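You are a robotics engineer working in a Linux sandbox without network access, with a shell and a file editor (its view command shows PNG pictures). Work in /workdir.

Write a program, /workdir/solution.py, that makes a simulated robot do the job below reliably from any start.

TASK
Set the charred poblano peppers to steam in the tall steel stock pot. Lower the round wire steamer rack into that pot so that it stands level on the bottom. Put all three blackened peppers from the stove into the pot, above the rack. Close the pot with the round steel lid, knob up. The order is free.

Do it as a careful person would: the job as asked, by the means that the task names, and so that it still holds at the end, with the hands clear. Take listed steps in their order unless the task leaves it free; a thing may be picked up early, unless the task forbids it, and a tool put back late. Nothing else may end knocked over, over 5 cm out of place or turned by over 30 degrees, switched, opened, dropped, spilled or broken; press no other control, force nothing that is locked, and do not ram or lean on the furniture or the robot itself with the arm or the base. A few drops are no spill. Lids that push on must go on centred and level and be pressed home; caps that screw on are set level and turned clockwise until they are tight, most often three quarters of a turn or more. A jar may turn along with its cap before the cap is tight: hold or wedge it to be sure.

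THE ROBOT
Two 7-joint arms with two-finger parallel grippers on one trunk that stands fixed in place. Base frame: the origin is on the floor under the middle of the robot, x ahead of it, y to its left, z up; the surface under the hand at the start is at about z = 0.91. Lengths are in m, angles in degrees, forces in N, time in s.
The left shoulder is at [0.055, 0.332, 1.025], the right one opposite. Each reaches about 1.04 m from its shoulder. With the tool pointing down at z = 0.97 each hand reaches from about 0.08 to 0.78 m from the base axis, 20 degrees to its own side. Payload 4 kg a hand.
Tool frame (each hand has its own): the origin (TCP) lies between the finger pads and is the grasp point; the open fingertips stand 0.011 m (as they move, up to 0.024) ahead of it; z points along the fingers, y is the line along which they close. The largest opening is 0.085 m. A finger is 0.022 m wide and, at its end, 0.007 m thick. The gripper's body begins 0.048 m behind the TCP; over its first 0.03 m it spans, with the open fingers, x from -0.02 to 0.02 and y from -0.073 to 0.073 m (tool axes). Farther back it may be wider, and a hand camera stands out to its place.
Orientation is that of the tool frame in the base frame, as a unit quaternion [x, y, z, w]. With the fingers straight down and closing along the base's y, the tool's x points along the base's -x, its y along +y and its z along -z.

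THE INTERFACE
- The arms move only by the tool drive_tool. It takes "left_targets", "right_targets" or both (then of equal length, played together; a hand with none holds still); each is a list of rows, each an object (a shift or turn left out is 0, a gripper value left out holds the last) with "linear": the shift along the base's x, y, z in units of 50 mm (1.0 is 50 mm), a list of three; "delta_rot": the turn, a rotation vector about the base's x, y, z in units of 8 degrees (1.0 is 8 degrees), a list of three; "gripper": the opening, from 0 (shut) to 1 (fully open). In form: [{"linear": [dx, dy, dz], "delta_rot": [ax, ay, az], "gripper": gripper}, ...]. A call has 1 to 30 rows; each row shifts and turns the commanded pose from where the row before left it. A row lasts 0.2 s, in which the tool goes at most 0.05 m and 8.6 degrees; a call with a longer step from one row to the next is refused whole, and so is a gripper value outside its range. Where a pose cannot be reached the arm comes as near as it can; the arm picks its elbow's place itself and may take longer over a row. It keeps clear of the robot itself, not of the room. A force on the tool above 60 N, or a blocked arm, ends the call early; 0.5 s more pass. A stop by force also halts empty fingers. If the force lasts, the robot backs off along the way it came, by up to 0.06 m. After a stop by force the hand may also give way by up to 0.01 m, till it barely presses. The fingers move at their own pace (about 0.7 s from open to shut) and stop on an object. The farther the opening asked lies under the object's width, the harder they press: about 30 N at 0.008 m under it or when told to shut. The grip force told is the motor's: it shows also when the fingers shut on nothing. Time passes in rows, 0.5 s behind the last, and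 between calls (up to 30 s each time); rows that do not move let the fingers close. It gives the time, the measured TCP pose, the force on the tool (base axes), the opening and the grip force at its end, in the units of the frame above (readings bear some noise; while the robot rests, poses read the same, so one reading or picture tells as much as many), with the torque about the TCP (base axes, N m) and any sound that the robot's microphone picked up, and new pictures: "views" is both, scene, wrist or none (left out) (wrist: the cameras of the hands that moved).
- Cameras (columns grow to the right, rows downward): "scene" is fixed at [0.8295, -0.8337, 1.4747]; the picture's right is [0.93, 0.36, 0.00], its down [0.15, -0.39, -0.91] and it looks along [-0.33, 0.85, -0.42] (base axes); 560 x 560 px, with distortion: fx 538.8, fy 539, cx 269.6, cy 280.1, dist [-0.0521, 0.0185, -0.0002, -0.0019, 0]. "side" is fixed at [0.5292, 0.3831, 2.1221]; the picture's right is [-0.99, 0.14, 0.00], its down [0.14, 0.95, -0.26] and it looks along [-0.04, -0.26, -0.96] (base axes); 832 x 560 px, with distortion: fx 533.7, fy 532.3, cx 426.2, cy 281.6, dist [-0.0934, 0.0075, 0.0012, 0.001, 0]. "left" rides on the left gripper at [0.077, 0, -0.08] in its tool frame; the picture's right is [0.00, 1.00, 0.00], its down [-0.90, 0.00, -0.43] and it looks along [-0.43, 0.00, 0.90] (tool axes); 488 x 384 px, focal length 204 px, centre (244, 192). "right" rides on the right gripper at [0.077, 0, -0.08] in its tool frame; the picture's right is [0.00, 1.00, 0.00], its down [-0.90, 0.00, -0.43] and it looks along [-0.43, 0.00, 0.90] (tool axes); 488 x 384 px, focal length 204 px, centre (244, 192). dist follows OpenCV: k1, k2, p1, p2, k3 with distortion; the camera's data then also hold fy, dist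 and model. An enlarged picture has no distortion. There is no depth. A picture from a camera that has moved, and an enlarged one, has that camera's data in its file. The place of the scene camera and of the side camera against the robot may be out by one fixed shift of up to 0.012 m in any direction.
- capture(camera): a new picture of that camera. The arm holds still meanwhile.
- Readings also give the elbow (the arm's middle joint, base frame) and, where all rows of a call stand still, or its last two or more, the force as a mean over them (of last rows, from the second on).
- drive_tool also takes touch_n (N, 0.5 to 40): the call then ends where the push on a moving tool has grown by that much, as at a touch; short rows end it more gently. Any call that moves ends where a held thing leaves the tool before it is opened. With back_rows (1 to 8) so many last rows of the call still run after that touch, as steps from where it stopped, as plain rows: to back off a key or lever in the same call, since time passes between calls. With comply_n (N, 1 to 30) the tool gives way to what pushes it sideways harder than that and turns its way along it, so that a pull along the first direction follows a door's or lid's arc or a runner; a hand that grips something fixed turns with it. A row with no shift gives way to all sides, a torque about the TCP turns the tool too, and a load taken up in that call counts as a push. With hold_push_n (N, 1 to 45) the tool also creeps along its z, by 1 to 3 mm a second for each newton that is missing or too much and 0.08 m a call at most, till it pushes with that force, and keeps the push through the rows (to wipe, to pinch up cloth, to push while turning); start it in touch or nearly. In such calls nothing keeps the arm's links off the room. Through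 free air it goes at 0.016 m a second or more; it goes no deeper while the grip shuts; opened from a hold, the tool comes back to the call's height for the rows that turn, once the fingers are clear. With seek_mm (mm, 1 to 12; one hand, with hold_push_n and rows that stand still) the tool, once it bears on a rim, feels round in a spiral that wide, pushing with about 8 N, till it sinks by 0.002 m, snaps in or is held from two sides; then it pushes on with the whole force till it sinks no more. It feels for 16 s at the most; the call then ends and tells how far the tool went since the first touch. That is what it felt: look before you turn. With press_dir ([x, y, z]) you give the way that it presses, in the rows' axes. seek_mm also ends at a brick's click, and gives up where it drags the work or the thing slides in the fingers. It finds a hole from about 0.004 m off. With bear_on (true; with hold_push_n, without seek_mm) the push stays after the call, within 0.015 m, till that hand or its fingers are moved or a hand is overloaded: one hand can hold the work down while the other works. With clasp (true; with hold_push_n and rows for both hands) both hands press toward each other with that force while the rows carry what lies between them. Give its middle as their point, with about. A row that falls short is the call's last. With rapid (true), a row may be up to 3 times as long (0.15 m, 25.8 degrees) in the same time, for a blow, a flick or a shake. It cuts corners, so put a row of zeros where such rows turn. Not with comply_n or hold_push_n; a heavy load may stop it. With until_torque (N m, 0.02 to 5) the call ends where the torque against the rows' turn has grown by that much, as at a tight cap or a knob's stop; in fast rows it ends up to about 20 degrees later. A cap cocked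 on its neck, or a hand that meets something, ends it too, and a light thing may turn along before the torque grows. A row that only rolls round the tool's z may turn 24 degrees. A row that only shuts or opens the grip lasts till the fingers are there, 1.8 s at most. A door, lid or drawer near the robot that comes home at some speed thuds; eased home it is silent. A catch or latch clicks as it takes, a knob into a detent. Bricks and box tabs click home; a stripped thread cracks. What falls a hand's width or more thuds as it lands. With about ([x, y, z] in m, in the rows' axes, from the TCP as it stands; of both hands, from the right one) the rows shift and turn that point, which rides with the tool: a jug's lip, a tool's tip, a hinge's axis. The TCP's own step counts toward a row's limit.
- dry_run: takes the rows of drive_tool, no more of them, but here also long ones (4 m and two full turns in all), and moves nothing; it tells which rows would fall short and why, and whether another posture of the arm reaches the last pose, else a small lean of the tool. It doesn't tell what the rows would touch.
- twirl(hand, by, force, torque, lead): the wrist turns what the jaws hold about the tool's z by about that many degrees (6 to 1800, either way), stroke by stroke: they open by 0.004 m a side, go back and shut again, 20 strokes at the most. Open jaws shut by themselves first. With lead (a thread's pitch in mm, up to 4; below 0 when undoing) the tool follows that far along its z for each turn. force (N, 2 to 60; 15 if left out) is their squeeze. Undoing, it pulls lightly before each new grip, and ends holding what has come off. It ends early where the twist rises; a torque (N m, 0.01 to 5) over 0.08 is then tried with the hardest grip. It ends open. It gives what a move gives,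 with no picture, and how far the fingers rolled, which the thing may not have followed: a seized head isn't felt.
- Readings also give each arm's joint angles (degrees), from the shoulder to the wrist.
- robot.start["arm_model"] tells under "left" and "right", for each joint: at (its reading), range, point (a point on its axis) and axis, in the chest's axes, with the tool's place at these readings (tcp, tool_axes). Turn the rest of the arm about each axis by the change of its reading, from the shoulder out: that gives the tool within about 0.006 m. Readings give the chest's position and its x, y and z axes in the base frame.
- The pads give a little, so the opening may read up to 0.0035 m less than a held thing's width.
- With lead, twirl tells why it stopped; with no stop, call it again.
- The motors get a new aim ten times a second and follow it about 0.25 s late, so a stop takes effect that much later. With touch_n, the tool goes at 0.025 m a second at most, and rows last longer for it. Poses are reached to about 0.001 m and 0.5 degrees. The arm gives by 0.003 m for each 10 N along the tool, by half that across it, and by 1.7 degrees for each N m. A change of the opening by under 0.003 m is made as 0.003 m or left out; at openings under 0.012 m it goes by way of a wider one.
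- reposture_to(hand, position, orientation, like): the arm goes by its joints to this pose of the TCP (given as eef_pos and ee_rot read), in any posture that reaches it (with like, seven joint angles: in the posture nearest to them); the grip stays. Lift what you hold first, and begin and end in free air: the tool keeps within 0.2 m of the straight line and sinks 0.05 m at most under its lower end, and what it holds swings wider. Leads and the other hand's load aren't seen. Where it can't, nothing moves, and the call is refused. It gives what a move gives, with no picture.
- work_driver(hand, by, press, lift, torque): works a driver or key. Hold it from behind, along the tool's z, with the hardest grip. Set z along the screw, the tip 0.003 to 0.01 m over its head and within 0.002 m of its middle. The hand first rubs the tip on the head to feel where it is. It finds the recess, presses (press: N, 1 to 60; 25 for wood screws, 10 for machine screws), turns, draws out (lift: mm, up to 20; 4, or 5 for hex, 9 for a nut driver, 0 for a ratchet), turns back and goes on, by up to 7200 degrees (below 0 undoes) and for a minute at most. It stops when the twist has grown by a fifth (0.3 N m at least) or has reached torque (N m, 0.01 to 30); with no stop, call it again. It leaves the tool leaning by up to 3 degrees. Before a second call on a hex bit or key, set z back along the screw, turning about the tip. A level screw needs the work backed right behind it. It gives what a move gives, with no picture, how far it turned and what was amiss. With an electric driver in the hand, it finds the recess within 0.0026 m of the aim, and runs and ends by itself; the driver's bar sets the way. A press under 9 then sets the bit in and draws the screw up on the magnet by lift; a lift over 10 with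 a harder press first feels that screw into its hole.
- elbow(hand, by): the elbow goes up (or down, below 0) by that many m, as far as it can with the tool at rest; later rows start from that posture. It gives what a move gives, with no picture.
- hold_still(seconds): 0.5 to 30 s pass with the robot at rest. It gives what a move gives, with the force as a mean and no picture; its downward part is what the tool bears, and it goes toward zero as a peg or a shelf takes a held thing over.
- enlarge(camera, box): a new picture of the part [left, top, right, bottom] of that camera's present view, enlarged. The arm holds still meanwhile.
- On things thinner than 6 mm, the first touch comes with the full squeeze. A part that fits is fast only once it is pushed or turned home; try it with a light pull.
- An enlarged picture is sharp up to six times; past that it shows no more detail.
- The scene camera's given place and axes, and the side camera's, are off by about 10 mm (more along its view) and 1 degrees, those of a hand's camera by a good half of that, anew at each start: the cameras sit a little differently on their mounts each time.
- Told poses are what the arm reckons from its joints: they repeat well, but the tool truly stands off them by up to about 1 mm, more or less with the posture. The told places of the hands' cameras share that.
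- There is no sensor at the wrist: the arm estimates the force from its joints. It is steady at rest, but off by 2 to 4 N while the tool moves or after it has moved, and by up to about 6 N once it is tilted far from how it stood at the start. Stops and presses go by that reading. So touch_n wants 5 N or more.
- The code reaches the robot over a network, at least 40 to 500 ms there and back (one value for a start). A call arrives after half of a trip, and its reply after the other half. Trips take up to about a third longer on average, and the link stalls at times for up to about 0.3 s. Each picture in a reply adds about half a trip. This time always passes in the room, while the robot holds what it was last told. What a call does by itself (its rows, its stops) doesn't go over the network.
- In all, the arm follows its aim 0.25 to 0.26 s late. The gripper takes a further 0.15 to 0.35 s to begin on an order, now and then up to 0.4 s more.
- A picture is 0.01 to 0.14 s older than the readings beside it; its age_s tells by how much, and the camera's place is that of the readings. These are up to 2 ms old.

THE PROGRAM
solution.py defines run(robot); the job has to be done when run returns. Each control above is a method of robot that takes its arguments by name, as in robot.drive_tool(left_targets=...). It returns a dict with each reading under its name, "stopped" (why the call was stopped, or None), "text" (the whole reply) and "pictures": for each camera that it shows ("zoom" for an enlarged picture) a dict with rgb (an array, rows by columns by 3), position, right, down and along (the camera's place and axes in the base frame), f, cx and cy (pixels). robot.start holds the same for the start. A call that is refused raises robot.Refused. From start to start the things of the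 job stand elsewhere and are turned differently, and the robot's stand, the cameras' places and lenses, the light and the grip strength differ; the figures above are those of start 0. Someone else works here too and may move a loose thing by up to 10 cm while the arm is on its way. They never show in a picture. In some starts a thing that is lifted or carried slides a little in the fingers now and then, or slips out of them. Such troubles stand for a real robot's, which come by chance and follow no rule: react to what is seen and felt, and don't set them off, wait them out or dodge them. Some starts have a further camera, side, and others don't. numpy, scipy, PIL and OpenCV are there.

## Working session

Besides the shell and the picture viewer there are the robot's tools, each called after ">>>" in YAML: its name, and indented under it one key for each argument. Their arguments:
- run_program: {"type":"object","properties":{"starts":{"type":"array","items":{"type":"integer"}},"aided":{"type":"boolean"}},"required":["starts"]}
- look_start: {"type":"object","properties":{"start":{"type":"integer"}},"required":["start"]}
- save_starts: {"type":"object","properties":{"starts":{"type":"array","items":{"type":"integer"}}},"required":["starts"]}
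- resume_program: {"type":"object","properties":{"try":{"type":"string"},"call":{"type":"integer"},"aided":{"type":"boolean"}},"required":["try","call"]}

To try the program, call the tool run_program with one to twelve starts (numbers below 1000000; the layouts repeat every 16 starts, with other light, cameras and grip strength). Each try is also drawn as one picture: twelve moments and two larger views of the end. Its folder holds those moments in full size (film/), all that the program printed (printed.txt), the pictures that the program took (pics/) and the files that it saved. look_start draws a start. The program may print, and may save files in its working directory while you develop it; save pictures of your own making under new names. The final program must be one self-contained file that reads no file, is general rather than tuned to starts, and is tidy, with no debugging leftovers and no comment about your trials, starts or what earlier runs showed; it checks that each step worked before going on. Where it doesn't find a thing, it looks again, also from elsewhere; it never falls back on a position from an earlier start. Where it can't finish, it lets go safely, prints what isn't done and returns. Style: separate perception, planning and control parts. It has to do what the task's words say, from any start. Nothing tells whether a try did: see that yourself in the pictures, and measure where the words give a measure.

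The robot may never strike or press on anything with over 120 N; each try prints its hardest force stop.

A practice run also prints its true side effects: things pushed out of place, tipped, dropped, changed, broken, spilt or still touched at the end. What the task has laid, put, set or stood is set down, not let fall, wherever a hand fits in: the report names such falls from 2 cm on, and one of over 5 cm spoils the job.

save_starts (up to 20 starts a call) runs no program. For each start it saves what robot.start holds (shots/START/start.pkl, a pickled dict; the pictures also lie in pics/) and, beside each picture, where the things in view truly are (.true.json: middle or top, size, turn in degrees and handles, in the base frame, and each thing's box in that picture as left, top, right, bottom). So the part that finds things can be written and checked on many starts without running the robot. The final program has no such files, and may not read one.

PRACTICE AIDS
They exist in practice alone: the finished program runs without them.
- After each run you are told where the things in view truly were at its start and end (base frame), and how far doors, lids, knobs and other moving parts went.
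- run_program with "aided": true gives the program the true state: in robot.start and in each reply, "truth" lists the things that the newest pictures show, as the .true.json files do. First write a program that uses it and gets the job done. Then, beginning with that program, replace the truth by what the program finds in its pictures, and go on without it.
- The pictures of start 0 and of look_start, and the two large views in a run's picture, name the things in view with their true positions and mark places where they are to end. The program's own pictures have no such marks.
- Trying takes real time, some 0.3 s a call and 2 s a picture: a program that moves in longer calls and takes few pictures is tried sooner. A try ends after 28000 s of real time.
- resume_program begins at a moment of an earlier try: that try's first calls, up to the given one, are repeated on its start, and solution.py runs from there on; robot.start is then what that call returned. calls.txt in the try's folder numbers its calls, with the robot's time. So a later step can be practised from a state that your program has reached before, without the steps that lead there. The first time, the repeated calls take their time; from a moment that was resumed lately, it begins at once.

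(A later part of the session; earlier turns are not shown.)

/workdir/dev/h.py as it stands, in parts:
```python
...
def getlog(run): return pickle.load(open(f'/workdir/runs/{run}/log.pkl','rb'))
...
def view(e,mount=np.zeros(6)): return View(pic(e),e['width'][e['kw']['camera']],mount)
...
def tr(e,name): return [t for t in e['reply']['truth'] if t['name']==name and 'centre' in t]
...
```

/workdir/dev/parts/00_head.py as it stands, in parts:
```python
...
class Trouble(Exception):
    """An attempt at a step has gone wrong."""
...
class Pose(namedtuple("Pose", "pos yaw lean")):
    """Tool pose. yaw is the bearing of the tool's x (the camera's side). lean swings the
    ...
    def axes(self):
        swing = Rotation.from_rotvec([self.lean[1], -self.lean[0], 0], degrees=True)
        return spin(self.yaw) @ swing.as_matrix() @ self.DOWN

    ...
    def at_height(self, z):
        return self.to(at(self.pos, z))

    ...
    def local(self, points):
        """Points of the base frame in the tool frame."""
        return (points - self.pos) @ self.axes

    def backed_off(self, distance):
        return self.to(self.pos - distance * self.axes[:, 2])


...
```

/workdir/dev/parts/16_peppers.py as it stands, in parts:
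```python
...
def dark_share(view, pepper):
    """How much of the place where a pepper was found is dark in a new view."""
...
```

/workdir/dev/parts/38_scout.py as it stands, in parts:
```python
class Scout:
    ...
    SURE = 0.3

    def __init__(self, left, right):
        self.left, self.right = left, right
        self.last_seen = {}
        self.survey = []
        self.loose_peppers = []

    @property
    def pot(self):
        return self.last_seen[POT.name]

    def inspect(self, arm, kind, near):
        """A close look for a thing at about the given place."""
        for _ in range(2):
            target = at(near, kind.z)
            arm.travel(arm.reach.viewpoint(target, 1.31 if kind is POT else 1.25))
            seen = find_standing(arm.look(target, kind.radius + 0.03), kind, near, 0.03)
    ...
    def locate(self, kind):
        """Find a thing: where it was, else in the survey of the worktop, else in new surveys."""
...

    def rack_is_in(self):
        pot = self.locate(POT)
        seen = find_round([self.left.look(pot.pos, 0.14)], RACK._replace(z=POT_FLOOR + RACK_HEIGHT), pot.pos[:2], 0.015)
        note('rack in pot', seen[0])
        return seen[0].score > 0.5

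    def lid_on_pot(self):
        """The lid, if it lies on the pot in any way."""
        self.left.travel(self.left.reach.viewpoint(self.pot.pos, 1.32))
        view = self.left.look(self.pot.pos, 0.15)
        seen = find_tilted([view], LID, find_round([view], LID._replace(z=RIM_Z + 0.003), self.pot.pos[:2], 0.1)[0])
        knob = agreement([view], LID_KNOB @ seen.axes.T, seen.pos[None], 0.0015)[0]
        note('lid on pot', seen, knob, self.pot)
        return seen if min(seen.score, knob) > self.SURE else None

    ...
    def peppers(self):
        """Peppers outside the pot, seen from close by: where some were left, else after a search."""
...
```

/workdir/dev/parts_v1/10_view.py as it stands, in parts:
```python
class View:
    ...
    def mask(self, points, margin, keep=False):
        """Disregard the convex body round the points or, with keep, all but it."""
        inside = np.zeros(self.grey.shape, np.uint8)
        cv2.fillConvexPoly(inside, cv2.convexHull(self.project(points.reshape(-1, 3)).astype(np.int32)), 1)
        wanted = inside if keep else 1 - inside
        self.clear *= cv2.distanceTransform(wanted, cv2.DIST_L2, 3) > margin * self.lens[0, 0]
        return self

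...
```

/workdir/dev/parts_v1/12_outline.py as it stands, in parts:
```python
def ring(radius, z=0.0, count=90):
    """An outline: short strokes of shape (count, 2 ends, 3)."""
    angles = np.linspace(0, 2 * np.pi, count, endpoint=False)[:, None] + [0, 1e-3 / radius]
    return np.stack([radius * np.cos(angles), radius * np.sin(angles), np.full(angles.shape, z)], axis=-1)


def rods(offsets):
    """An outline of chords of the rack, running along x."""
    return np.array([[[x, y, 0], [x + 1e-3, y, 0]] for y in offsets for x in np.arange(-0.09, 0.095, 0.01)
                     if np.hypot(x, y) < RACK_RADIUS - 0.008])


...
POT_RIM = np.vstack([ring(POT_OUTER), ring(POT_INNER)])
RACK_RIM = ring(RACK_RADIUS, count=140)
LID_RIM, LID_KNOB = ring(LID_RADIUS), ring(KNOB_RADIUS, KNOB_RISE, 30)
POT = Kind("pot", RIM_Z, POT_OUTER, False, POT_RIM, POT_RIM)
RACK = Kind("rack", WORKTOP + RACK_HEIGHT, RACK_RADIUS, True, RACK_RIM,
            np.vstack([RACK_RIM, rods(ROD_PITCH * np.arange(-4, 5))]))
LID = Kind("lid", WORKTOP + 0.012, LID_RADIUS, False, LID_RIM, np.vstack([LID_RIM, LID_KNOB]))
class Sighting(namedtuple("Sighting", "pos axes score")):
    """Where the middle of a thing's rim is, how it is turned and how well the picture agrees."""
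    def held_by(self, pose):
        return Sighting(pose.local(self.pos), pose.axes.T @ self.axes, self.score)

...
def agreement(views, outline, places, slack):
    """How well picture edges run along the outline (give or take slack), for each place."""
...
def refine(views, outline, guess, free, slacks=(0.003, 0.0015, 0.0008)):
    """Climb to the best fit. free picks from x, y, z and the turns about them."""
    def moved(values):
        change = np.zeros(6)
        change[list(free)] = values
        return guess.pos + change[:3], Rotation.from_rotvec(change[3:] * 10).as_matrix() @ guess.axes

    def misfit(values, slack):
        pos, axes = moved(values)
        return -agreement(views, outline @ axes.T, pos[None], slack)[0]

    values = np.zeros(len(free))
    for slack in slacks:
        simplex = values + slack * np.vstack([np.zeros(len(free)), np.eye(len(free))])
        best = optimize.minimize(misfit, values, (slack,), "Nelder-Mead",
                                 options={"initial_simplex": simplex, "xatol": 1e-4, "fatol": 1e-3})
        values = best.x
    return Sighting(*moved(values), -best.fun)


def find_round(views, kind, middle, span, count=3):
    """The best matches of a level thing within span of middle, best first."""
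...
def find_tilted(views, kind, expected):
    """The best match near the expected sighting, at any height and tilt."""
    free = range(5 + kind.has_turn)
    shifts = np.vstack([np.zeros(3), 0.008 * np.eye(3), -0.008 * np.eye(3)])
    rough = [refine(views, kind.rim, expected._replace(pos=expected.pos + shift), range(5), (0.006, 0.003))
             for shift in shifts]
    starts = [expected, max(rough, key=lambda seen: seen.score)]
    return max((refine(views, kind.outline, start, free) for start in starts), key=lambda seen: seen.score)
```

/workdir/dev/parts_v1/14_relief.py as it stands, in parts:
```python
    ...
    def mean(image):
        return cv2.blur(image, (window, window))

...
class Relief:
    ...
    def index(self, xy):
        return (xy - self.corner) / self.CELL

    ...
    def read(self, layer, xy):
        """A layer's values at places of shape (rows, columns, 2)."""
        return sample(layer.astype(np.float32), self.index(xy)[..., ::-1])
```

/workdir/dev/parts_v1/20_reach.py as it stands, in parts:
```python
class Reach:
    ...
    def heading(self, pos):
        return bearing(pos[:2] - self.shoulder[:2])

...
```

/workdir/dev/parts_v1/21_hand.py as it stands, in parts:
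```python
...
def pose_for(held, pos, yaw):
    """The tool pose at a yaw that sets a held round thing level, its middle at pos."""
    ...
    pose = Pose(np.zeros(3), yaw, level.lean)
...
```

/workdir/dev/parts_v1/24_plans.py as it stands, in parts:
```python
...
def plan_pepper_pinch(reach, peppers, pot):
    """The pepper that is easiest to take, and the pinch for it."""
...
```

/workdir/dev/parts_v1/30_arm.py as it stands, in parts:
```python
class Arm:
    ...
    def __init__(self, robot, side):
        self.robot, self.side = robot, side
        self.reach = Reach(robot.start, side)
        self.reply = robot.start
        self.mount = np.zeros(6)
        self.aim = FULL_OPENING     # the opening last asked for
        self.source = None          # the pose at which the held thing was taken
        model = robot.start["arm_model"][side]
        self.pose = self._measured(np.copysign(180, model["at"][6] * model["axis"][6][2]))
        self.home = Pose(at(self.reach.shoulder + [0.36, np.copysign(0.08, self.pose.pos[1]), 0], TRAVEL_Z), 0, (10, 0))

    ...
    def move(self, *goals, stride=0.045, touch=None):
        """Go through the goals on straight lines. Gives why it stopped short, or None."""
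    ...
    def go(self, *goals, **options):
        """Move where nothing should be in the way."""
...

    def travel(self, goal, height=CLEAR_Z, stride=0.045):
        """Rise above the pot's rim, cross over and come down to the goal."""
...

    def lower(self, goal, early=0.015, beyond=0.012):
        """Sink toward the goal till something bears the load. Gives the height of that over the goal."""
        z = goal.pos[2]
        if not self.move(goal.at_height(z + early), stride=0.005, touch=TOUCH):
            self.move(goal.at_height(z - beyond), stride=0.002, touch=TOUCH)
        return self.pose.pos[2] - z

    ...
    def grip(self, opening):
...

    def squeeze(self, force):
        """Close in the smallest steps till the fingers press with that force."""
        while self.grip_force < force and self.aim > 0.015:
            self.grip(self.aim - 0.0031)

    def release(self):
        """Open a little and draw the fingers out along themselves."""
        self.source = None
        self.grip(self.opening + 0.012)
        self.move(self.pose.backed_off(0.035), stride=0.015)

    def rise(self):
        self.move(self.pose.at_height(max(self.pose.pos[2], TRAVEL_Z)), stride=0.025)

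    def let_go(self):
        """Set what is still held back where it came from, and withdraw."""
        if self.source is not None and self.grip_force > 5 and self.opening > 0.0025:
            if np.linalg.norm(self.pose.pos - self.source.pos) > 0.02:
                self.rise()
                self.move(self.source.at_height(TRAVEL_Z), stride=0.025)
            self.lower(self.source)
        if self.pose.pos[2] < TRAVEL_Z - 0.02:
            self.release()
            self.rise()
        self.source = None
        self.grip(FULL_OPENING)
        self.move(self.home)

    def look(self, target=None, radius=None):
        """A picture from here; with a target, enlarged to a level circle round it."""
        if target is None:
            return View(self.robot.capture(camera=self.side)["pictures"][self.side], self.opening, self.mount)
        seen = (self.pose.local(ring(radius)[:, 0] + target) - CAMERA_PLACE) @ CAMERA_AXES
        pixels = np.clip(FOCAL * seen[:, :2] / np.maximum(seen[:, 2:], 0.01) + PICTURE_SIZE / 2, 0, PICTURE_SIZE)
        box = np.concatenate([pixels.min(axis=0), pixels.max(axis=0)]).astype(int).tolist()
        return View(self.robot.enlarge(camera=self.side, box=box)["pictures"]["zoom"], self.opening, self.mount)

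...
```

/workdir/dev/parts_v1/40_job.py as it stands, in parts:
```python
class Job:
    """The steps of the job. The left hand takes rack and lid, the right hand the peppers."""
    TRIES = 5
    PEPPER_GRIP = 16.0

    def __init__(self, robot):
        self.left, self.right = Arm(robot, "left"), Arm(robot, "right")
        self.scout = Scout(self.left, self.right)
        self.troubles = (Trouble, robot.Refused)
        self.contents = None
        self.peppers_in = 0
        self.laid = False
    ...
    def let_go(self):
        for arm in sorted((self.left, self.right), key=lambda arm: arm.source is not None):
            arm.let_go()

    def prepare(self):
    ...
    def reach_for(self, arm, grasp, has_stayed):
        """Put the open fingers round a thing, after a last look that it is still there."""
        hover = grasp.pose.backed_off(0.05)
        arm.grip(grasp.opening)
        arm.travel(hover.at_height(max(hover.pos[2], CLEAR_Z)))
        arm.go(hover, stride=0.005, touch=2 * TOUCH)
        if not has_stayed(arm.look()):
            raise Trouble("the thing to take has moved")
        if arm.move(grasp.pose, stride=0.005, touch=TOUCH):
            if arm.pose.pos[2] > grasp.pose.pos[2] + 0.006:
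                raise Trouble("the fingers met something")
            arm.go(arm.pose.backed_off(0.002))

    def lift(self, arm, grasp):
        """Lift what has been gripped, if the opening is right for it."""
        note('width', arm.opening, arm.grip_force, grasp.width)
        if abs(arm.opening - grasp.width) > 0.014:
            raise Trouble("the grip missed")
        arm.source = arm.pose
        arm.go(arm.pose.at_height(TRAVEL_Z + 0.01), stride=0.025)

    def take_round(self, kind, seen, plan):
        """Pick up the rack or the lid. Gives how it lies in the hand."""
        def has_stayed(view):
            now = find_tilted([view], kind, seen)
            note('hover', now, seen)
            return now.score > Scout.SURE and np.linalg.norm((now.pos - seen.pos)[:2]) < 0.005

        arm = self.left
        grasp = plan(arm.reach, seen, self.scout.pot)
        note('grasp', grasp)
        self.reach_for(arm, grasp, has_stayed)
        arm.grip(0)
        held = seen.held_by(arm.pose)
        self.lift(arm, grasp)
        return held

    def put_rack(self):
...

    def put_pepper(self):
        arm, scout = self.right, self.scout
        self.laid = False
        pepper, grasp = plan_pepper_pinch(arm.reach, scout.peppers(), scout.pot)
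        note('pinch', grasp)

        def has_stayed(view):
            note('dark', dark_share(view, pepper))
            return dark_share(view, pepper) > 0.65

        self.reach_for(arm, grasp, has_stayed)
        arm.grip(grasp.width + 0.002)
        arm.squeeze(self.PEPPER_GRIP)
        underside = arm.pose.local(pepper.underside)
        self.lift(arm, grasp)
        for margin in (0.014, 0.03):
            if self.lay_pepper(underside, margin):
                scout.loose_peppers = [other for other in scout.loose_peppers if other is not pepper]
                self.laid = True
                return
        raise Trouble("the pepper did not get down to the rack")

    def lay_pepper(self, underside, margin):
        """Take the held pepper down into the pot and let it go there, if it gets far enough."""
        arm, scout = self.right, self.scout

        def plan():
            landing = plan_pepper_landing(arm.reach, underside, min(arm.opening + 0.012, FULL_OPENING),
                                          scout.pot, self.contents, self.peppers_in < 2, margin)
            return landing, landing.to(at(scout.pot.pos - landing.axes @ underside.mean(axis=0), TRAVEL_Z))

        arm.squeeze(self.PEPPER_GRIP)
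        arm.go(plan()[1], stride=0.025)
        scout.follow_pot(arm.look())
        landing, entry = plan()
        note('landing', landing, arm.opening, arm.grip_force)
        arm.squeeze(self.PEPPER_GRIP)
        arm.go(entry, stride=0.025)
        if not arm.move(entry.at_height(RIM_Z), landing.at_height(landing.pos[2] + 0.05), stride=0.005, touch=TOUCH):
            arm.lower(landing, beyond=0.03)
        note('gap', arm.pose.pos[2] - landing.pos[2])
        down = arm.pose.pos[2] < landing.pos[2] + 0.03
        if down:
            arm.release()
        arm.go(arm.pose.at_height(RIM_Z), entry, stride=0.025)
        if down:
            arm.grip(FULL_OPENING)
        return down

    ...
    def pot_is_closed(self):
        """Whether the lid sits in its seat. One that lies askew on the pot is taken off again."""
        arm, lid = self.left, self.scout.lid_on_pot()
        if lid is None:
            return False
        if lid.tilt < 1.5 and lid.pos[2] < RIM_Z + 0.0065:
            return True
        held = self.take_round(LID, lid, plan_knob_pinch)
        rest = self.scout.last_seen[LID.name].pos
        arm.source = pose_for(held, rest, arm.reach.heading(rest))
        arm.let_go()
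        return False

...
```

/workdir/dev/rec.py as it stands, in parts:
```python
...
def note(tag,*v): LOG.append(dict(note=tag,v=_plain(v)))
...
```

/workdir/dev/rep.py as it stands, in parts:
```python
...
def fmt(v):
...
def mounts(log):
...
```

View /tmp/a.png

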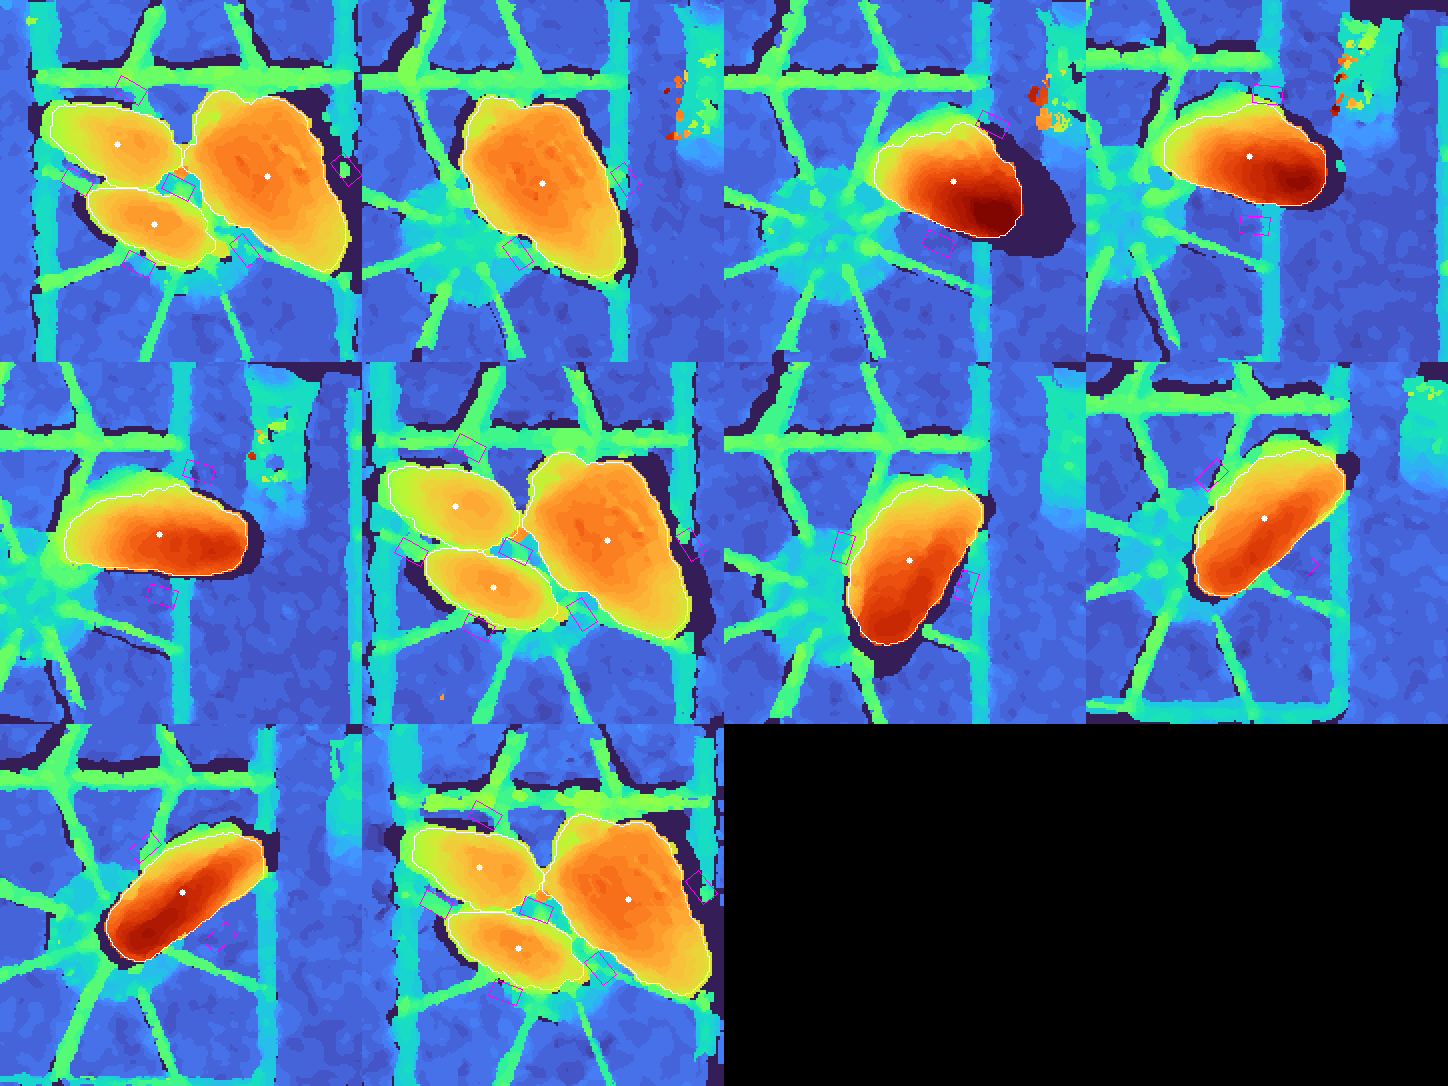

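```bash
cd /workdir/dev; python - <<'E'
p='parts/12_outline.py';s=open(p).read()
s=s.replace('''"Nelder-Mead",
                                 options''','''"Nelder-Mead", bounds=[(-0.04, 0.04)] * len(free),
                                 options''')
s=s.replace('''        simplex = values + slack * np.vstack([np.zeros(len(free)), np.eye(len(free))])
''','''        simplex = values + slack * np.vstack([np.zeros(len(free)), np.diag(np.where(values > 0, -1, 1))])
''')
a=s.index('    shifts = np.vstack([np.zeros(3)');
s=s[:a]+'''    nudges = np.vstack([np.eye(3), -np.eye(3)])
    guesses = [expected] + [expected._replace(pos=expected.pos + 0.008 * nudge) for nudge in nudges]
    guesses += [expected._replace(axes=Rotation.from_rotvec(0.2 * nudge).as_matrix() @ expected.axes)
                for nudge in nudges if nudge[2] == 0]
    rough = sorted((refine(views, kind.rim, guess, range(5), (0.006, 0.003)) for guess in guesses),
                   key=lambda seen: -seen.score)
    return max((refine(views, kind.outline, start, free) for start in [expected] + rough[:3]),
               key=lambda seen: seen.score)
'''
s=s.replace('''RACK_RIM = ring(RACK_RADIUS, count=140)''','''RACK_RIM, RACK_RODS = ring(RACK_RADIUS, count=140), rods(ROD_PITCH * np.arange(-4, 5))''')
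s=s.replace('''RACK_RADIUS, True, RACK_RIM,
            np.vstack([RACK_RIM, rods(ROD_PITCH * np.arange(-4, 5))]))''','''RACK_RADIUS, True, RACK_RIM, np.vstack([RACK_RIM, RACK_RODS]))''')
open(p,'w').write(s)
E
cat > t14.py <<'E'
from rep import *
for run in ['009_start%d'%i for i in range(17,23)]:
    log=getlog(run);M=mounts(log);last=None
    for e in log:
        if 'pic' in e: last=e
        if e.get('note') in('in hand','hover'):
            V=view(last,M['left']);exp=Sighting(**e['v'][1]);kind=RACK if 'put_rack' in last['stack'] else LID
            t=time.time();s=find_tilted([V],kind,exp);T=tr(last,'steamer rack' if kind is RACK else 'tamale pot lid')
            print(run,last['n'],e['note'],kind.name,fmt(e['v'][0]),'->',fmt(s._asdict()),T and T[0]['tilt'],'%.1fs'%(time.time()-t))
        if e.get('note')=='rack in pot':
            V=view(last,M['left']);s=Sighting(**e['v'][0])
            print(run,'   rack in pot',round(s.score,2),agreement([V],RACK_RODS@s.axes.T,s.pos[None],0.0008).round(2))
E
python t14.py
```

```text
009_start17 46 hover rack S([0.8088 0.2073 0.949 ] tilt 0.4 yaw 89 sc 0.71) -> S([0.8084 0.2074 0.9487] tilt 0.4 yaw 89 sc 0.71) 0 0.6s
009_start17 51 in hand rack S([0.4985 0.0675 1.1947] tilt 0.6 yaw 150 sc 0.62) -> S([0.4989 0.0674 1.1948] tilt 0.4 yaw 150 sc 0.61) 1 0.6s
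009_start17    rack in pot 0.54 [0.49]
009_start18 46 hover rack S([0.7297 0.2186 0.9487] tilt 1.8 yaw 91 sc 0.63) -> S([0.7297 0.2199 0.9494] tilt 0.6 yaw 91 sc 0.63) 0 0.6s
009_start18 51 in hand rack S([0.4989 0.0207 1.1934] tilt 1.9 yaw 145 sc 0.71) -> S([0.4989 0.0206 1.1934] tilt 1.9 yaw 145 sc 0.71) 3 0.6s
009_start18    rack in pot 0.52 [0.48]
009_start18 257 hover lid S([0.4215 0.2842 0.84  ] tilt 39.6 yaw 4 sc 0.24) -> S([0.4742 0.2887 0.9513] tilt 25.8 yaw -4 sc 0.37) 0 0.4s
009_start18 277 hover lid S([0.5096 0.31   0.9238] tilt 0.4 yaw -0 sc 0.60) -> S([0.5083 0.309  0.922 ] tilt 0.5 yaw -0 sc 0.63) 0 0.5s
009_start18 283 in hand lid S([0.4988 0.0192 1.1597] tilt 2.0 yaw -32 sc 0.66) -> S([0.4988 0.0192 1.1597] tilt 2.0 yaw -32 sc 0.67) 0 0.4s
009_start19 46 hover rack S([0.7795 0.1691 0.9498] tilt 0.5 yaw 91 sc 0.68) -> S([0.7796 0.1692 0.9496] tilt 0.6 yaw 91 sc 0.68) 0 0.7s
009_start19 51 in hand rack S([ 0.5508 -0.0312  1.1952] tilt 1.1 yaw 145 sc 0.72) -> S([ 0.5509 -0.0312  1.1951] tilt 1.4 yaw 145 sc 0.72) 0 0.8s
009_start19    rack in pot 0.57 [0.58]
009_start19 257 hover lid S([0.5066 0.2822 0.9223] tilt 0.8 yaw -0 sc 0.66) -> S([0.5065 0.2822 0.9222] tilt 0.7 yaw 0 sc 0.66) 0 0.4s
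009_start19 263 in hand lid S([ 0.5524 -0.0263  1.155 ] tilt 3.7 yaw -30 sc 0.63) -> S([ 0.5524 -0.0263  1.1549] tilt 3.7 yaw -30 sc 0.63) 5 0.4s
009_start20 46 hover rack S([0.7173 0.3116 0.9474] tilt 1.3 yaw 72 sc 0.70) -> S([0.7172 0.3116 0.9472] tilt 1.4 yaw 72 sc 0.70) 0 0.5s
009_start20 51 in hand rack S([0.5528 0.0189 1.1955] tilt 2.0 yaw -32 sc 0.65) -> S([0.5528 0.0189 1.1953] tilt 2.0 yaw -32 sc 0.65) 3 0.6s
009_start20    rack in pot 0.53 [0.43]
009_start21 46 hover rack S([0.8314 0.2666 0.9489] tilt 1.2 yaw 91 sc 0.74) -> S([0.8315 0.2667 0.9485] tilt 1.2 yaw 91 sc 0.74) 0 0.5s
009_start21 51 in hand rack S([0.5294 0.05   1.189 ] tilt 73.7 yaw 150 sc 0.73) -> S([0.5197 0.0536 1.1972] tilt 12.8 yaw 150 sc 0.55) 13 0.6s
009_start21    rack in pot 0.37 [0.04]
009_start21 72 hover rack S([0.8346 0.267  0.9494] tilt 0.6 yaw 91 sc 0.73) -> S([0.8347 0.2674 0.9492] tilt 0.6 yaw 91 sc 0.74) 0 0.5s
009_start21 77 in hand rack S([0.5164 0.0539 1.1951] tilt 9.1 yaw 150 sc 0.55) -> S([0.5138 0.0564 1.1943] tilt 9.2 yaw 149 sc 0.52) 10 0.6s
009_start21 79 in hand rack S([0.5158 0.0535 1.1928] tilt 30.5 yaw -111 sc 0.61) -> S([0.5156 0.0529 1.1924] tilt 30.4 yaw -111 sc 0.61) 31 0.6s
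009_start21    rack in pot 0.58 [0.5]
009_start21 375 hover lid S([0.5474 0.4227 0.9218] tilt 0.5 yaw 0 sc 0.63) -> S([0.5475 0.4227 0.9218] tilt 0.5 yaw 0 sc 0.63) 0 0.5s
009_start21 381 in hand lid S([0.5159 0.0563 1.1582] tilt 0.6 yaw -42 sc 0.51) -> S([0.5137 0.0563 1.1585] tilt 1.9 yaw -42 sc 0.53) 0 0.5s
009_start22 46 hover rack S([0.7492 0.3126 0.9494] tilt 1.7 yaw 168 sc 0.76) -> S([0.7491 0.3126 0.9493] tilt 1.6 yaw 168 sc 0.76) 0 0.5s
009_start22 51 in hand rack S([ 0.5879 -0.0322  1.1925] tilt 4.4 yaw 146 sc 0.73) -> S([ 0.5878 -0.032   1.1923] tilt 4.5 yaw 146 sc 0.73) 5 0.7s
009_start22    rack in pot 0.6 [0.58]
009_start22 303 hover lid S([0.4398 0.2974 0.9214] tilt 0.3 yaw -0 sc 0.71) -> S([0.4398 0.2974 0.9214] tilt 0.3 yaw -0 sc 0.71) 0 0.4s
009_start22 309 in hand lid S([ 0.5865 -0.0308  1.159 ] tilt 0.5 yaw -29 sc 0.55) -> S([ 0.5864 -0.0309  1.1589] tilt 0.5 yaw -29 sc 0.55) 0 0.5s
```

```bash
cd /workdir/dev; python - <<'E'
p='parts/30_arm.py';s=open(p).read()
s=s.replace("        self.source = None          # the pose at which the held thing was taken\n","        self.grasp = None           # where and how the thing in the hand was taken\n")
a=s.index('    def squeeze');b=s.index('    def look')
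s=s[:a]+'''    def squeeze(self, force):
        """Close in small steps till the fingers press with that force, or can press no harder."""
        while self.grip_force < force and self.aim > max(self.opening - 0.009, 0.015):
            self.grip(self.aim - (0.0031 if self.grip_force < 10 else 0.001))

    def release(self):
        """Open a little and draw the fingers out along themselves."""
        self.grip(np.clip(self.grasp.opening, self.opening + 0.005, self.opening + 0.012))
        self.grasp = None
        self.move(self.pose.backed_off(0.035), stride=0.015)

    def rise(self):
        self.move(self.pose.at_height(TRAVEL_Z), stride=0.025)

    def let_go(self):
        """Set what is still held back where it came from, and withdraw."""
        if self.grasp:
            away = self.pose.pos - self.grasp.pose.pos
            if self.grip_force > 5 and self.opening > 0.0025 and np.linalg.norm(away) > 0.008:
                if np.linalg.norm(away[:2]) > 0.01:
                    self.rise()
                    self.move(self.grasp.pose.at_height(TRAVEL_Z), stride=0.025)
                self.lower(self.grasp.pose)
            self.release()
        self.rise()
        self.grip(FULL_OPENING)
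        self.move(self.home)

'''+s[b:]
s=s.replace("goal.at_height(z + early), stride","goal.at_height(min(z + early, self.pose.pos[2])), stride")
open(p,'w').write(s)
p='parts/38_scout.py';s=open(p).read()
a=s.index('    def rack_is_in');b=s.index('    def lid_on_pot')
s=s[:a]+'''    def rack_is_in(self):
        """Whether the rack's rods are seen level in the pot, as high as its feet hold them."""
        pot = self.locate(POT)
        view = self.left.look(pot.pos, 0.14)
        seen = find_round([view], RACK._replace(z=POT_FLOOR + RACK_HEIGHT), pot.pos[:2], 0.015)[0]
        note('rack in pot', seen, seen.match(view, RACK_RODS))
        return seen.match(view, RACK_RODS) > self.SURE

'''+s[b:]
s=s.replace("knob = agreement([view], LID_KNOB @ seen.axes.T, seen.pos[None], 0.0015)[0]","knob = seen.match(view, LID_KNOB)")
open(p,'w').write(s)
p='parts/12_outline.py';s=open(p).read()
s=s.replace('''    @property
    def tilt''','''    def match(self, view, outline):
        """How well the view agrees with a part of the thing's outline."""
        return agreement([view], outline @ self.axes.T, self.pos[None], 0.001)[0]

    @property
    def tilt''')
open(p,'w').write(s)
p='parts/40_job.py';s=open(p).read()
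s=s.replace("PEPPER_GRIP = 16.0","PEPPER_GRIP = 24.5")
s=s.replace("arm.source is not None","arm.grasp is not None")
s=s.replace('''        if arm.move(grasp.pose, stride''','''        arm.grasp = grasp
        if arm.move(grasp.pose, stride''')
a=s.index('    def lift');b=s.index('    def take_round')
s=s[:a]+s[b:]
s=s.replace('''        held = seen.held_by(arm.pose)
        self.lift(arm, grasp)
        return held
''','''        note('width', arm.opening, arm.grip_force, grasp.width)
        if abs(arm.opening - grasp.width) > 0.008:
            raise Trouble(f"the grip missed the {kind.name}")
        held = seen.held_by(arm.pose)
        arm.go(arm.pose.at_height(TRAVEL_Z + 0.01), stride=0.025)
        return held
''')
a=s.index('    def put_pepper');b=s.index('        for margin in (0.014')
s=s[:a]+'''    def take_pepper(self, pepper, grasp):
        """Pick up a pepper, tightening again as it settles. Gives its underside in the tool frame."""
        def has_stayed(view):
            note('dark', dark_share(view, pepper))
            return dark_share(view, pepper) > 0.65

        arm = self.right
        self.reach_for(arm, grasp, has_stayed)
        arm.grip(grasp.width + 0.002)
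        underside = arm.pose.local(pepper.underside)
        for z in (arm.pose.pos[2] + 0.01, arm.pose.pos[2] + 0.035, TRAVEL_Z):
            arm.squeeze(self.PEPPER_GRIP)
            note('width', arm.opening, arm.grip_force, grasp.width)
            if arm.opening < 0.025:
                raise Trouble("the grip missed the pepper")
            arm.go(arm.pose.at_height(z), stride=0.025)
        return underside

    def put_pepper(self):
        scout = self.scout
        self.laid = False
        pepper, grasp = plan_pepper_pinch(self.right.reach, scout.peppers(), scout.pot)
        note('pinch', grasp)
        underside = self.take_pepper(pepper, grasp)
'''+s[b:]
s=s.replace("landing.pos[2] + 0.03\n","landing.pos[2] + 0.04\n")
s=s.replace("arm.source = pose_for(held, rest, arm.reach.heading(rest))","arm.grasp = arm.grasp._replace(pose=pose_for(held, rest, arm.reach.heading(rest)))")
open(p,'w').write(s)
E
cat > trial.py <<'E'

def run(robot):
    rng=np.random.default_rng(int(abs(robot.start['pictures']['right']['rgb'].sum()))%100000)
    job=Job(robot);arm=job.right;sc=job.scout
    job.prepare();sc.locate(POT);job.left.travel(job.left.home)
    home=None
    for k in range(22):
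        try:
            peps=sc.peppers()
            if home is None: home=np.mean([p.centre for p in peps],axis=0)
            big=max(peps,key=lambda p:p.mask.sum())
            pick=[big] if k%3!=1 else [peps[rng.integers(len(peps))]]
            note('TRIAL',k)
            pepper,grasp=plan_pepper_pinch(arm.reach,pick,sc.pot);note('pinch',grasp,pepper)
            under=job.take_pepper(pepper,grasp)
            arm.squeeze(job.PEPPER_GRIP)
            xy=home+rng.uniform([-0.05,-0.07],[0.14,0.04])
            arm.go(Pose(at(home+[0,0.1],TRAVEL_Z),arm.reach.heading(at(home,1))+rng.uniform(-100,100),(10,rng.uniform(-16,16))),stride=0.025)
            arm.go(Pose(at(xy,TRAVEL_Z),arm.pose.yaw),stride=0.025)
            note('HELD',arm.opening,arm.grip_force)
            arm.move(arm.pose.at_height(1.01),stride=0.005,touch=6)
            arm.grip(FULL_OPENING);arm.grasp=None;arm.rise();sc.loose_peppers=[]
        except Trouble as t:
            note('TROUBLE',str(t));arm.let_go()
            if 'no further' in str(t): break
E
cat parts/*.py trial.py rec.py > ../solution.py; python -m py_compile ../solution.py
```

```text
(no output)
```

>>> run_program:
  starts: [0,21,12,19]
  aided: true

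```text
start 0: the program ran to its end; ended at 1640 s after 1086 calls; force stops 0; side effects: spoon rest was pushed out of place; chile was dropped, not set down; charred poblano pepper was let fall 21 cm into its place; picture: runs/012_start0/film.png
truly, at the start (base frame, m): steamer rack middle [0.73, 0.27, 0.931], turned -90.0 degrees; tamale pot top [0.5, 0.07, 0.917], turned 0.0 degrees; charred poblano pepper middle [0.551, -0.247, 0.968], turned 70.0 degrees; tamale pot middle [0.5, 0.07, 1.008], turned 0.0 degrees; charred poblano pepper middle [0.613, -0.215, 0.964], turned 73.0 degrees; charred poblano pepper middle [0.585, -0.334, 0.972], turned -144.0 degrees; tamale pot lid middle [0.449, 0.434, 0.942], turned 178.0 degrees; burner cap middle [0.55, -0.275, 0.93], turned -90.0 degrees; left rear burner knob middle [0.314, -0.255, 0.832], turned to 128.0 degrees (shut 0.0, open 170.0); oven dial middle [0.314, -0.45, 0.832], turned to 0.0 degrees (shut 0.0, open 270.0); burner grate middle [0.665, -0.275, 0.93], turned -90.0 degrees; left front burner knob middle [0.314, -0.145, 0.832], turned to 128.0 degrees (shut 0.0, open 170.0); burner cap middle [0.55, -0.625, 0.93], turned -90.0 degrees; top drawer middle [0.528, 0.165, 0.78], slid to 0.0 (shut 0.0, open 0.475); spoon rest middle [0.703, -0.458, 0.924], turned -1.0 degrees; right rear burner knob middle [0.314, -0.645, 0.832], turned to 128.0 degrees (shut 0.0, open 170.0)
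truly, at the end (base frame, m): steamer rack middle [0.73, 0.27, 0.931], turned -90.0 degrees; tamale pot top [0.5, 0.07, 0.917], turned 0.0 degrees; charred poblano pepper middle [0.696, -0.241, 0.929], turned 139.0 degrees; tamale pot middle [0.5, 0.07, 1.008], turned 0.0 degrees; charred poblano pepper middle [0.597, -0.246, 0.951], turned 73.0 degrees; charred poblano pepper middle [0.689, -0.284, 0.971], turned -36.0 degrees; tamale pot lid middle [0.449, 0.434, 0.942], turned 178.0 degrees; burner grate middle [0.653, -0.307, 0.93], turned -84.0 degrees; burner cap middle [0.78, -0.275, 0.93], turned -90.0 degrees; burner cap middle [0.551, -0.277, 0.93], turned -90.0 degrees; burner grate middle [0.665, -0.625, 0.93], turned -90.0 degrees; spoon rest middle [0.746, -0.63, 0.962], turned -7.0 degrees
truly, parts that move: left rear burner knob turns from 0 (shut) to 170 (open) degrees: 128 at the start, 128 to 128 on the way, 128 at the end; oven dial turns from 0 (shut) to 270 (open) degrees: 0 at the start, 0 to 0 on the way, 0 at the end; left front burner knob turns from 0 (shut) to 170 (open) degrees: 128 at the start, 128 to 128 on the way, 128 at the end; top drawer slides from 0 (shut) to 475 (open) mm: 0 at the start, 0 to 0 on the way, 0 at the end; right rear burner knob turns from 0 (shut) to 170 (open) degrees: 128 at the start, 128 to 128 on the way, 128 at the end; dial turns from 0 (shut) to 355 (open) degrees: 0 at the start, 0 to 0 on the way, 0 at the end

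start 21: the program ran to its end; ended at 1749 s after 1101 calls; force stops 0; side effects: chile broken; chile broken; chile broken; charred poblano pepper was let fall 4 cm into its place; charred poblano pepper was let fall 3 cm into its place; picture: runs/012_start21/film.png
truly, at the start (base frame, m): steamer rack middle [0.83, 0.27, 0.931], turned -90.0 degrees; tamale pot top [0.514, 0.054, 0.917], turned -14.0 degrees; charred poblano pepper middle [0.651, -0.247, 0.968], turned 70.0 degrees; tamale pot middle [0.514, 0.054, 1.008], turned -14.0 degrees; charred poblano pepper middle [0.713, -0.215, 0.964], turned 73.0 degrees; charred poblano pepper middle [0.685, -0.334, 0.972], turned -144.0 degrees; tamale pot lid middle [0.547, 0.422, 0.942], turned 176.0 degrees; left rear burner knob middle [0.414, -0.255, 0.832], turned to 128.0 degrees (shut 0.0, open 170.0); oven dial middle [0.414, -0.45, 0.832], turned to 0.0 degrees (shut 0.0, open 270.0); burner cap middle [0.65, -0.275, 0.93], turned -90.0 degrees; left front burner knob middle [0.414, -0.145, 0.832], turned to 128.0 degrees (shut 0.0, open 170.0); right rear burner knob middle [0.414, -0.645, 0.832], turned to 128.0 degrees (shut 0.0, open 170.0); burner grate middle [0.765, -0.275, 0.93], turned -90.0 degrees; burner cap middle [0.65, -0.625, 0.93], turned -90.0 degrees
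truly, at the end (base frame, m): steamer rack middle [0.83, 0.27, 0.931], turned -90.0 degrees; tamale pot top [0.514, 0.054, 0.917], turned -14.0 degrees; charred poblano pepper middle [0.808, -0.28, 0.942], turned -43.0 degrees; tamale pot middle [0.514, 0.054, 1.008], turned -14.0 degrees; charred poblano pepper middle [0.737, -0.212, 0.962], turned 19.0 degrees; charred poblano pepper middle [0.759, -0.255, 0.982], turned 106.0 degrees; tamale pot lid middle [0.547, 0.422, 0.942], turned 176.0 degrees; burner grate middle [0.779, -0.282, 0.93], turned -92.0 degrees; burner cap middle [0.65, -0.275, 0.93], turned -90.0 degrees; burner cap middle [0.882, -0.274, 0.93], turned -82.0 degrees; spoon rest middle [0.803, -0.458, 0.924], turned -1.0 degrees
truly, parts that move: left rear burner knob turns from 0 (shut) to 170 (open) degrees: 128 at the start, 128 to 128 on the way, 128 at the end; oven dial turns from 0 (shut) to 270 (open) degrees: 0 at the start, 0 to 0 on the way, 0 at the end; left front burner knob turns from 0 (shut) to 170 (open) degrees: 128 at the start, 128 to 128 on the way, 128 at the end; right rear burner knob turns from 0 (shut) to 170 (open) degrees: 128 at the start, 128 to 128 on the way, 128 at the end; top drawer slides from 0 (shut) to 475 (open) mm: 0 at the start, 0 to 0 on the way, 0 at the end; dial turns from 0 (shut) to 355 (open) degrees: 0 at the start, 0 to 0 on the way, 0 at the end

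start 12: the program ran to its end; ended at 1060 s after 660 calls; force stops 0; side effects: chile was dropped, not set down; chile was dropped, not set down; charred poblano pepper was let fall 5 cm into its place; charred poblano pepper was let fall 15 cm into its place; picture: runs/012_start12/film.png
truly, at the start (base frame, m): steamer rack middle [0.759, 0.347, 0.931], turned -87.0 degrees; tamale pot top [0.728, 0.011, 0.917], turned -13.0 degrees; charred poblano pepper middle [0.601, -0.297, 0.968], turned 70.0 degrees; tamale pot middle [0.728, 0.011, 1.008], turned -13.0 degrees; charred poblano pepper middle [0.663, -0.265, 0.964], turned 73.0 degrees; charred poblano pepper middle [0.635, -0.384, 0.972], turned -144.0 degrees; tamale pot lid middle [0.45, 0.317, 0.942], turned 1.0 degrees; left rear burner knob middle [0.364, -0.305, 0.832], turned to 128.0 degrees (shut 0.0, open 170.0); burner cap middle [0.6, -0.325, 0.93], turned -90.0 degrees; left front burner knob middle [0.364, -0.195, 0.832], turned to 128.0 degrees (shut 0.0, open 170.0); oven dial middle [0.364, -0.5, 0.832], turned to 0.0 degrees (shut 0.0, open 270.0); burner grate middle [0.715, -0.325, 0.93], turned -90.0 degrees; tongs middle [0.457, 0.722, 0.927], turned 0.0 degrees
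truly, at the end (base frame, m): steamer rack middle [0.759, 0.347, 0.931], turned -87.0 degrees; tamale pot top [0.728, 0.011, 0.917], turned -13.0 degrees; charred poblano pepper middle [0.783, -0.385, 0.943], turned 64.0 degrees; tamale pot middle [0.728, 0.011, 1.008], turned -13.0 degrees; charred poblano pepper middle [0.665, -0.264, 0.941], turned 61.0 degrees; charred poblano pepper middle [0.697, -0.453, 0.958], turned -45.0 degrees; tamale pot lid middle [0.45, 0.317, 0.942], turned 1.0 degrees; burner cap middle [0.6, -0.325, 0.93], turned -90.0 degrees; oven dial middle [0.364, -0.5, 0.832], turned to 0.0 degrees (shut 0.0, open 270.0); left rear burner knob middle [0.364, -0.305, 0.832], turned to 128.0 degrees (shut 0.0, open 170.0); burner grate middle [0.715, -0.325, 0.93], turned -90.0 degrees; tongs middle [0.457, 0.722, 0.927], turned 0.0 degrees; burner cap middle [0.6, -0.675, 0.93], turned -90.0 degrees; left front burner knob middle [0.364, -0.195, 0.832], turned to 128.0 degrees (shut 0.0, open 170.0)
truly, parts that move: left rear burner knob turns from 0 (shut) to 170 (open) degrees: 128 at the start, 128 to 128 on the way, 128 at the end; left front burner knob turns from 0 (shut) to 170 (open) degrees: 128 at the start, 128 to 128 on the way, 128 at the end; oven dial turns from 0 (shut) to 270 (open) degrees: 0 at the start, 0 to 0 on the way, 0 at the end; top drawer slides from 0 (shut) to 475 (open) mm: 0 at the start, 0 to 0 on the way, 0 at the end; dial turns from 0 (shut) to 355 (open) degrees: 0 at the start, 0 to 0 on the way, 0 at the end

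start 19: the program ran to its end; ended at 383 s after 379 calls; force stops 0; side effects: none; picture: runs/012_start19/film.png
truly, at the start (base frame, m): steamer rack middle [0.78, 0.17, 0.931], turned -90.0 degrees; tamale pot top [0.55, -0.03, 0.917], turned 0.0 degrees; charred poblano pepper middle [0.601, -0.347, 0.968], turned 70.0 degrees; tamale pot middle [0.55, -0.03, 1.008], turned 0.0 degrees; charred poblano pepper middle [0.663, -0.315, 0.964], turned 73.0 degrees; charred poblano pepper middle [0.635, -0.434, 0.972], turned -144.0 degrees; tamale pot lid middle [0.507, 0.282, 0.942], turned 161.0 degrees; left rear burner knob middle [0.364, -0.355, 0.832], turned to 128.0 degrees (shut 0.0, open 170.0); burner cap middle [0.6, -0.375, 0.93], turned -90.0 degrees; left front burner knob middle [0.364, -0.245, 0.832], turned to 128.0 degrees (shut 0.0, open 170.0); oven dial middle [0.364, -0.55, 0.832], turned to 0.0 degrees (shut 0.0, open 270.0); burner grate middle [0.715, -0.375, 0.93], turned -90.0 degrees; tongs middle [0.457, 0.672, 0.927], turned 0.0 degrees
truly, at the end (base frame, m): steamer rack middle [0.78, 0.17, 0.931], turned -90.0 degrees; tamale pot top [0.55, -0.03, 0.917], turned 0.0 degrees; charred poblano pepper middle [0.6, -0.349, 0.969], turned 75.0 degrees; tamale pot middle [0.55, -0.03, 1.008], turned 0.0 degrees; charred poblano pepper middle [0.659, -0.309, 0.962], turned 70.0 degrees; charred poblano pepper middle [0.623, -0.407, 0.978], turned -147.0 degrees; tamale pot lid middle [0.556, 0.22, 0.942], turned 161.0 degrees; burner cap middle [0.6, -0.375, 0.93], turned -90.0 degrees; left rear burner knob middle [0.364, -0.355, 0.832], turned to 128.0 degrees (shut 0.0, open 170.0); tongs middle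 [0.457, 0.672, 0.927], turned 0.0 degrees; burner grate middle [0.715, -0.375, 0.93], turned -90.0 degrees; left front burner knob middle [0.364, -0.245, 0.832], turned to 128.0 degrees (shut 0.0, open 170.0)
truly, parts that move: left rear burner knob turns from 0 (shut) to 170 (open) degrees: 128 at the start, 128 to 128 on the way, 128 at the end; left front burner knob turns from 0 (shut) to 170 (open) degrees: 128 at the start, 128 to 128 on the way, 128 at the end; oven dial turns from 0 (shut) to 270 (open) degrees: 0 at the start, 0 to 0 on the way, 0 at the end; dial turns from 0 (shut) to 355 (open) degrees: 0 at the start, 0 to 0 on the way, 0 at the end; top drawer slides from 0 (shut) to 475 (open) mm: 0 at the start, 0 to 0 on the way, 0 at the end; second drawer slides from 0 (shut) to 475 (open) mm: 0 at the start, 0 to 0 on the way, 0 at the end
```

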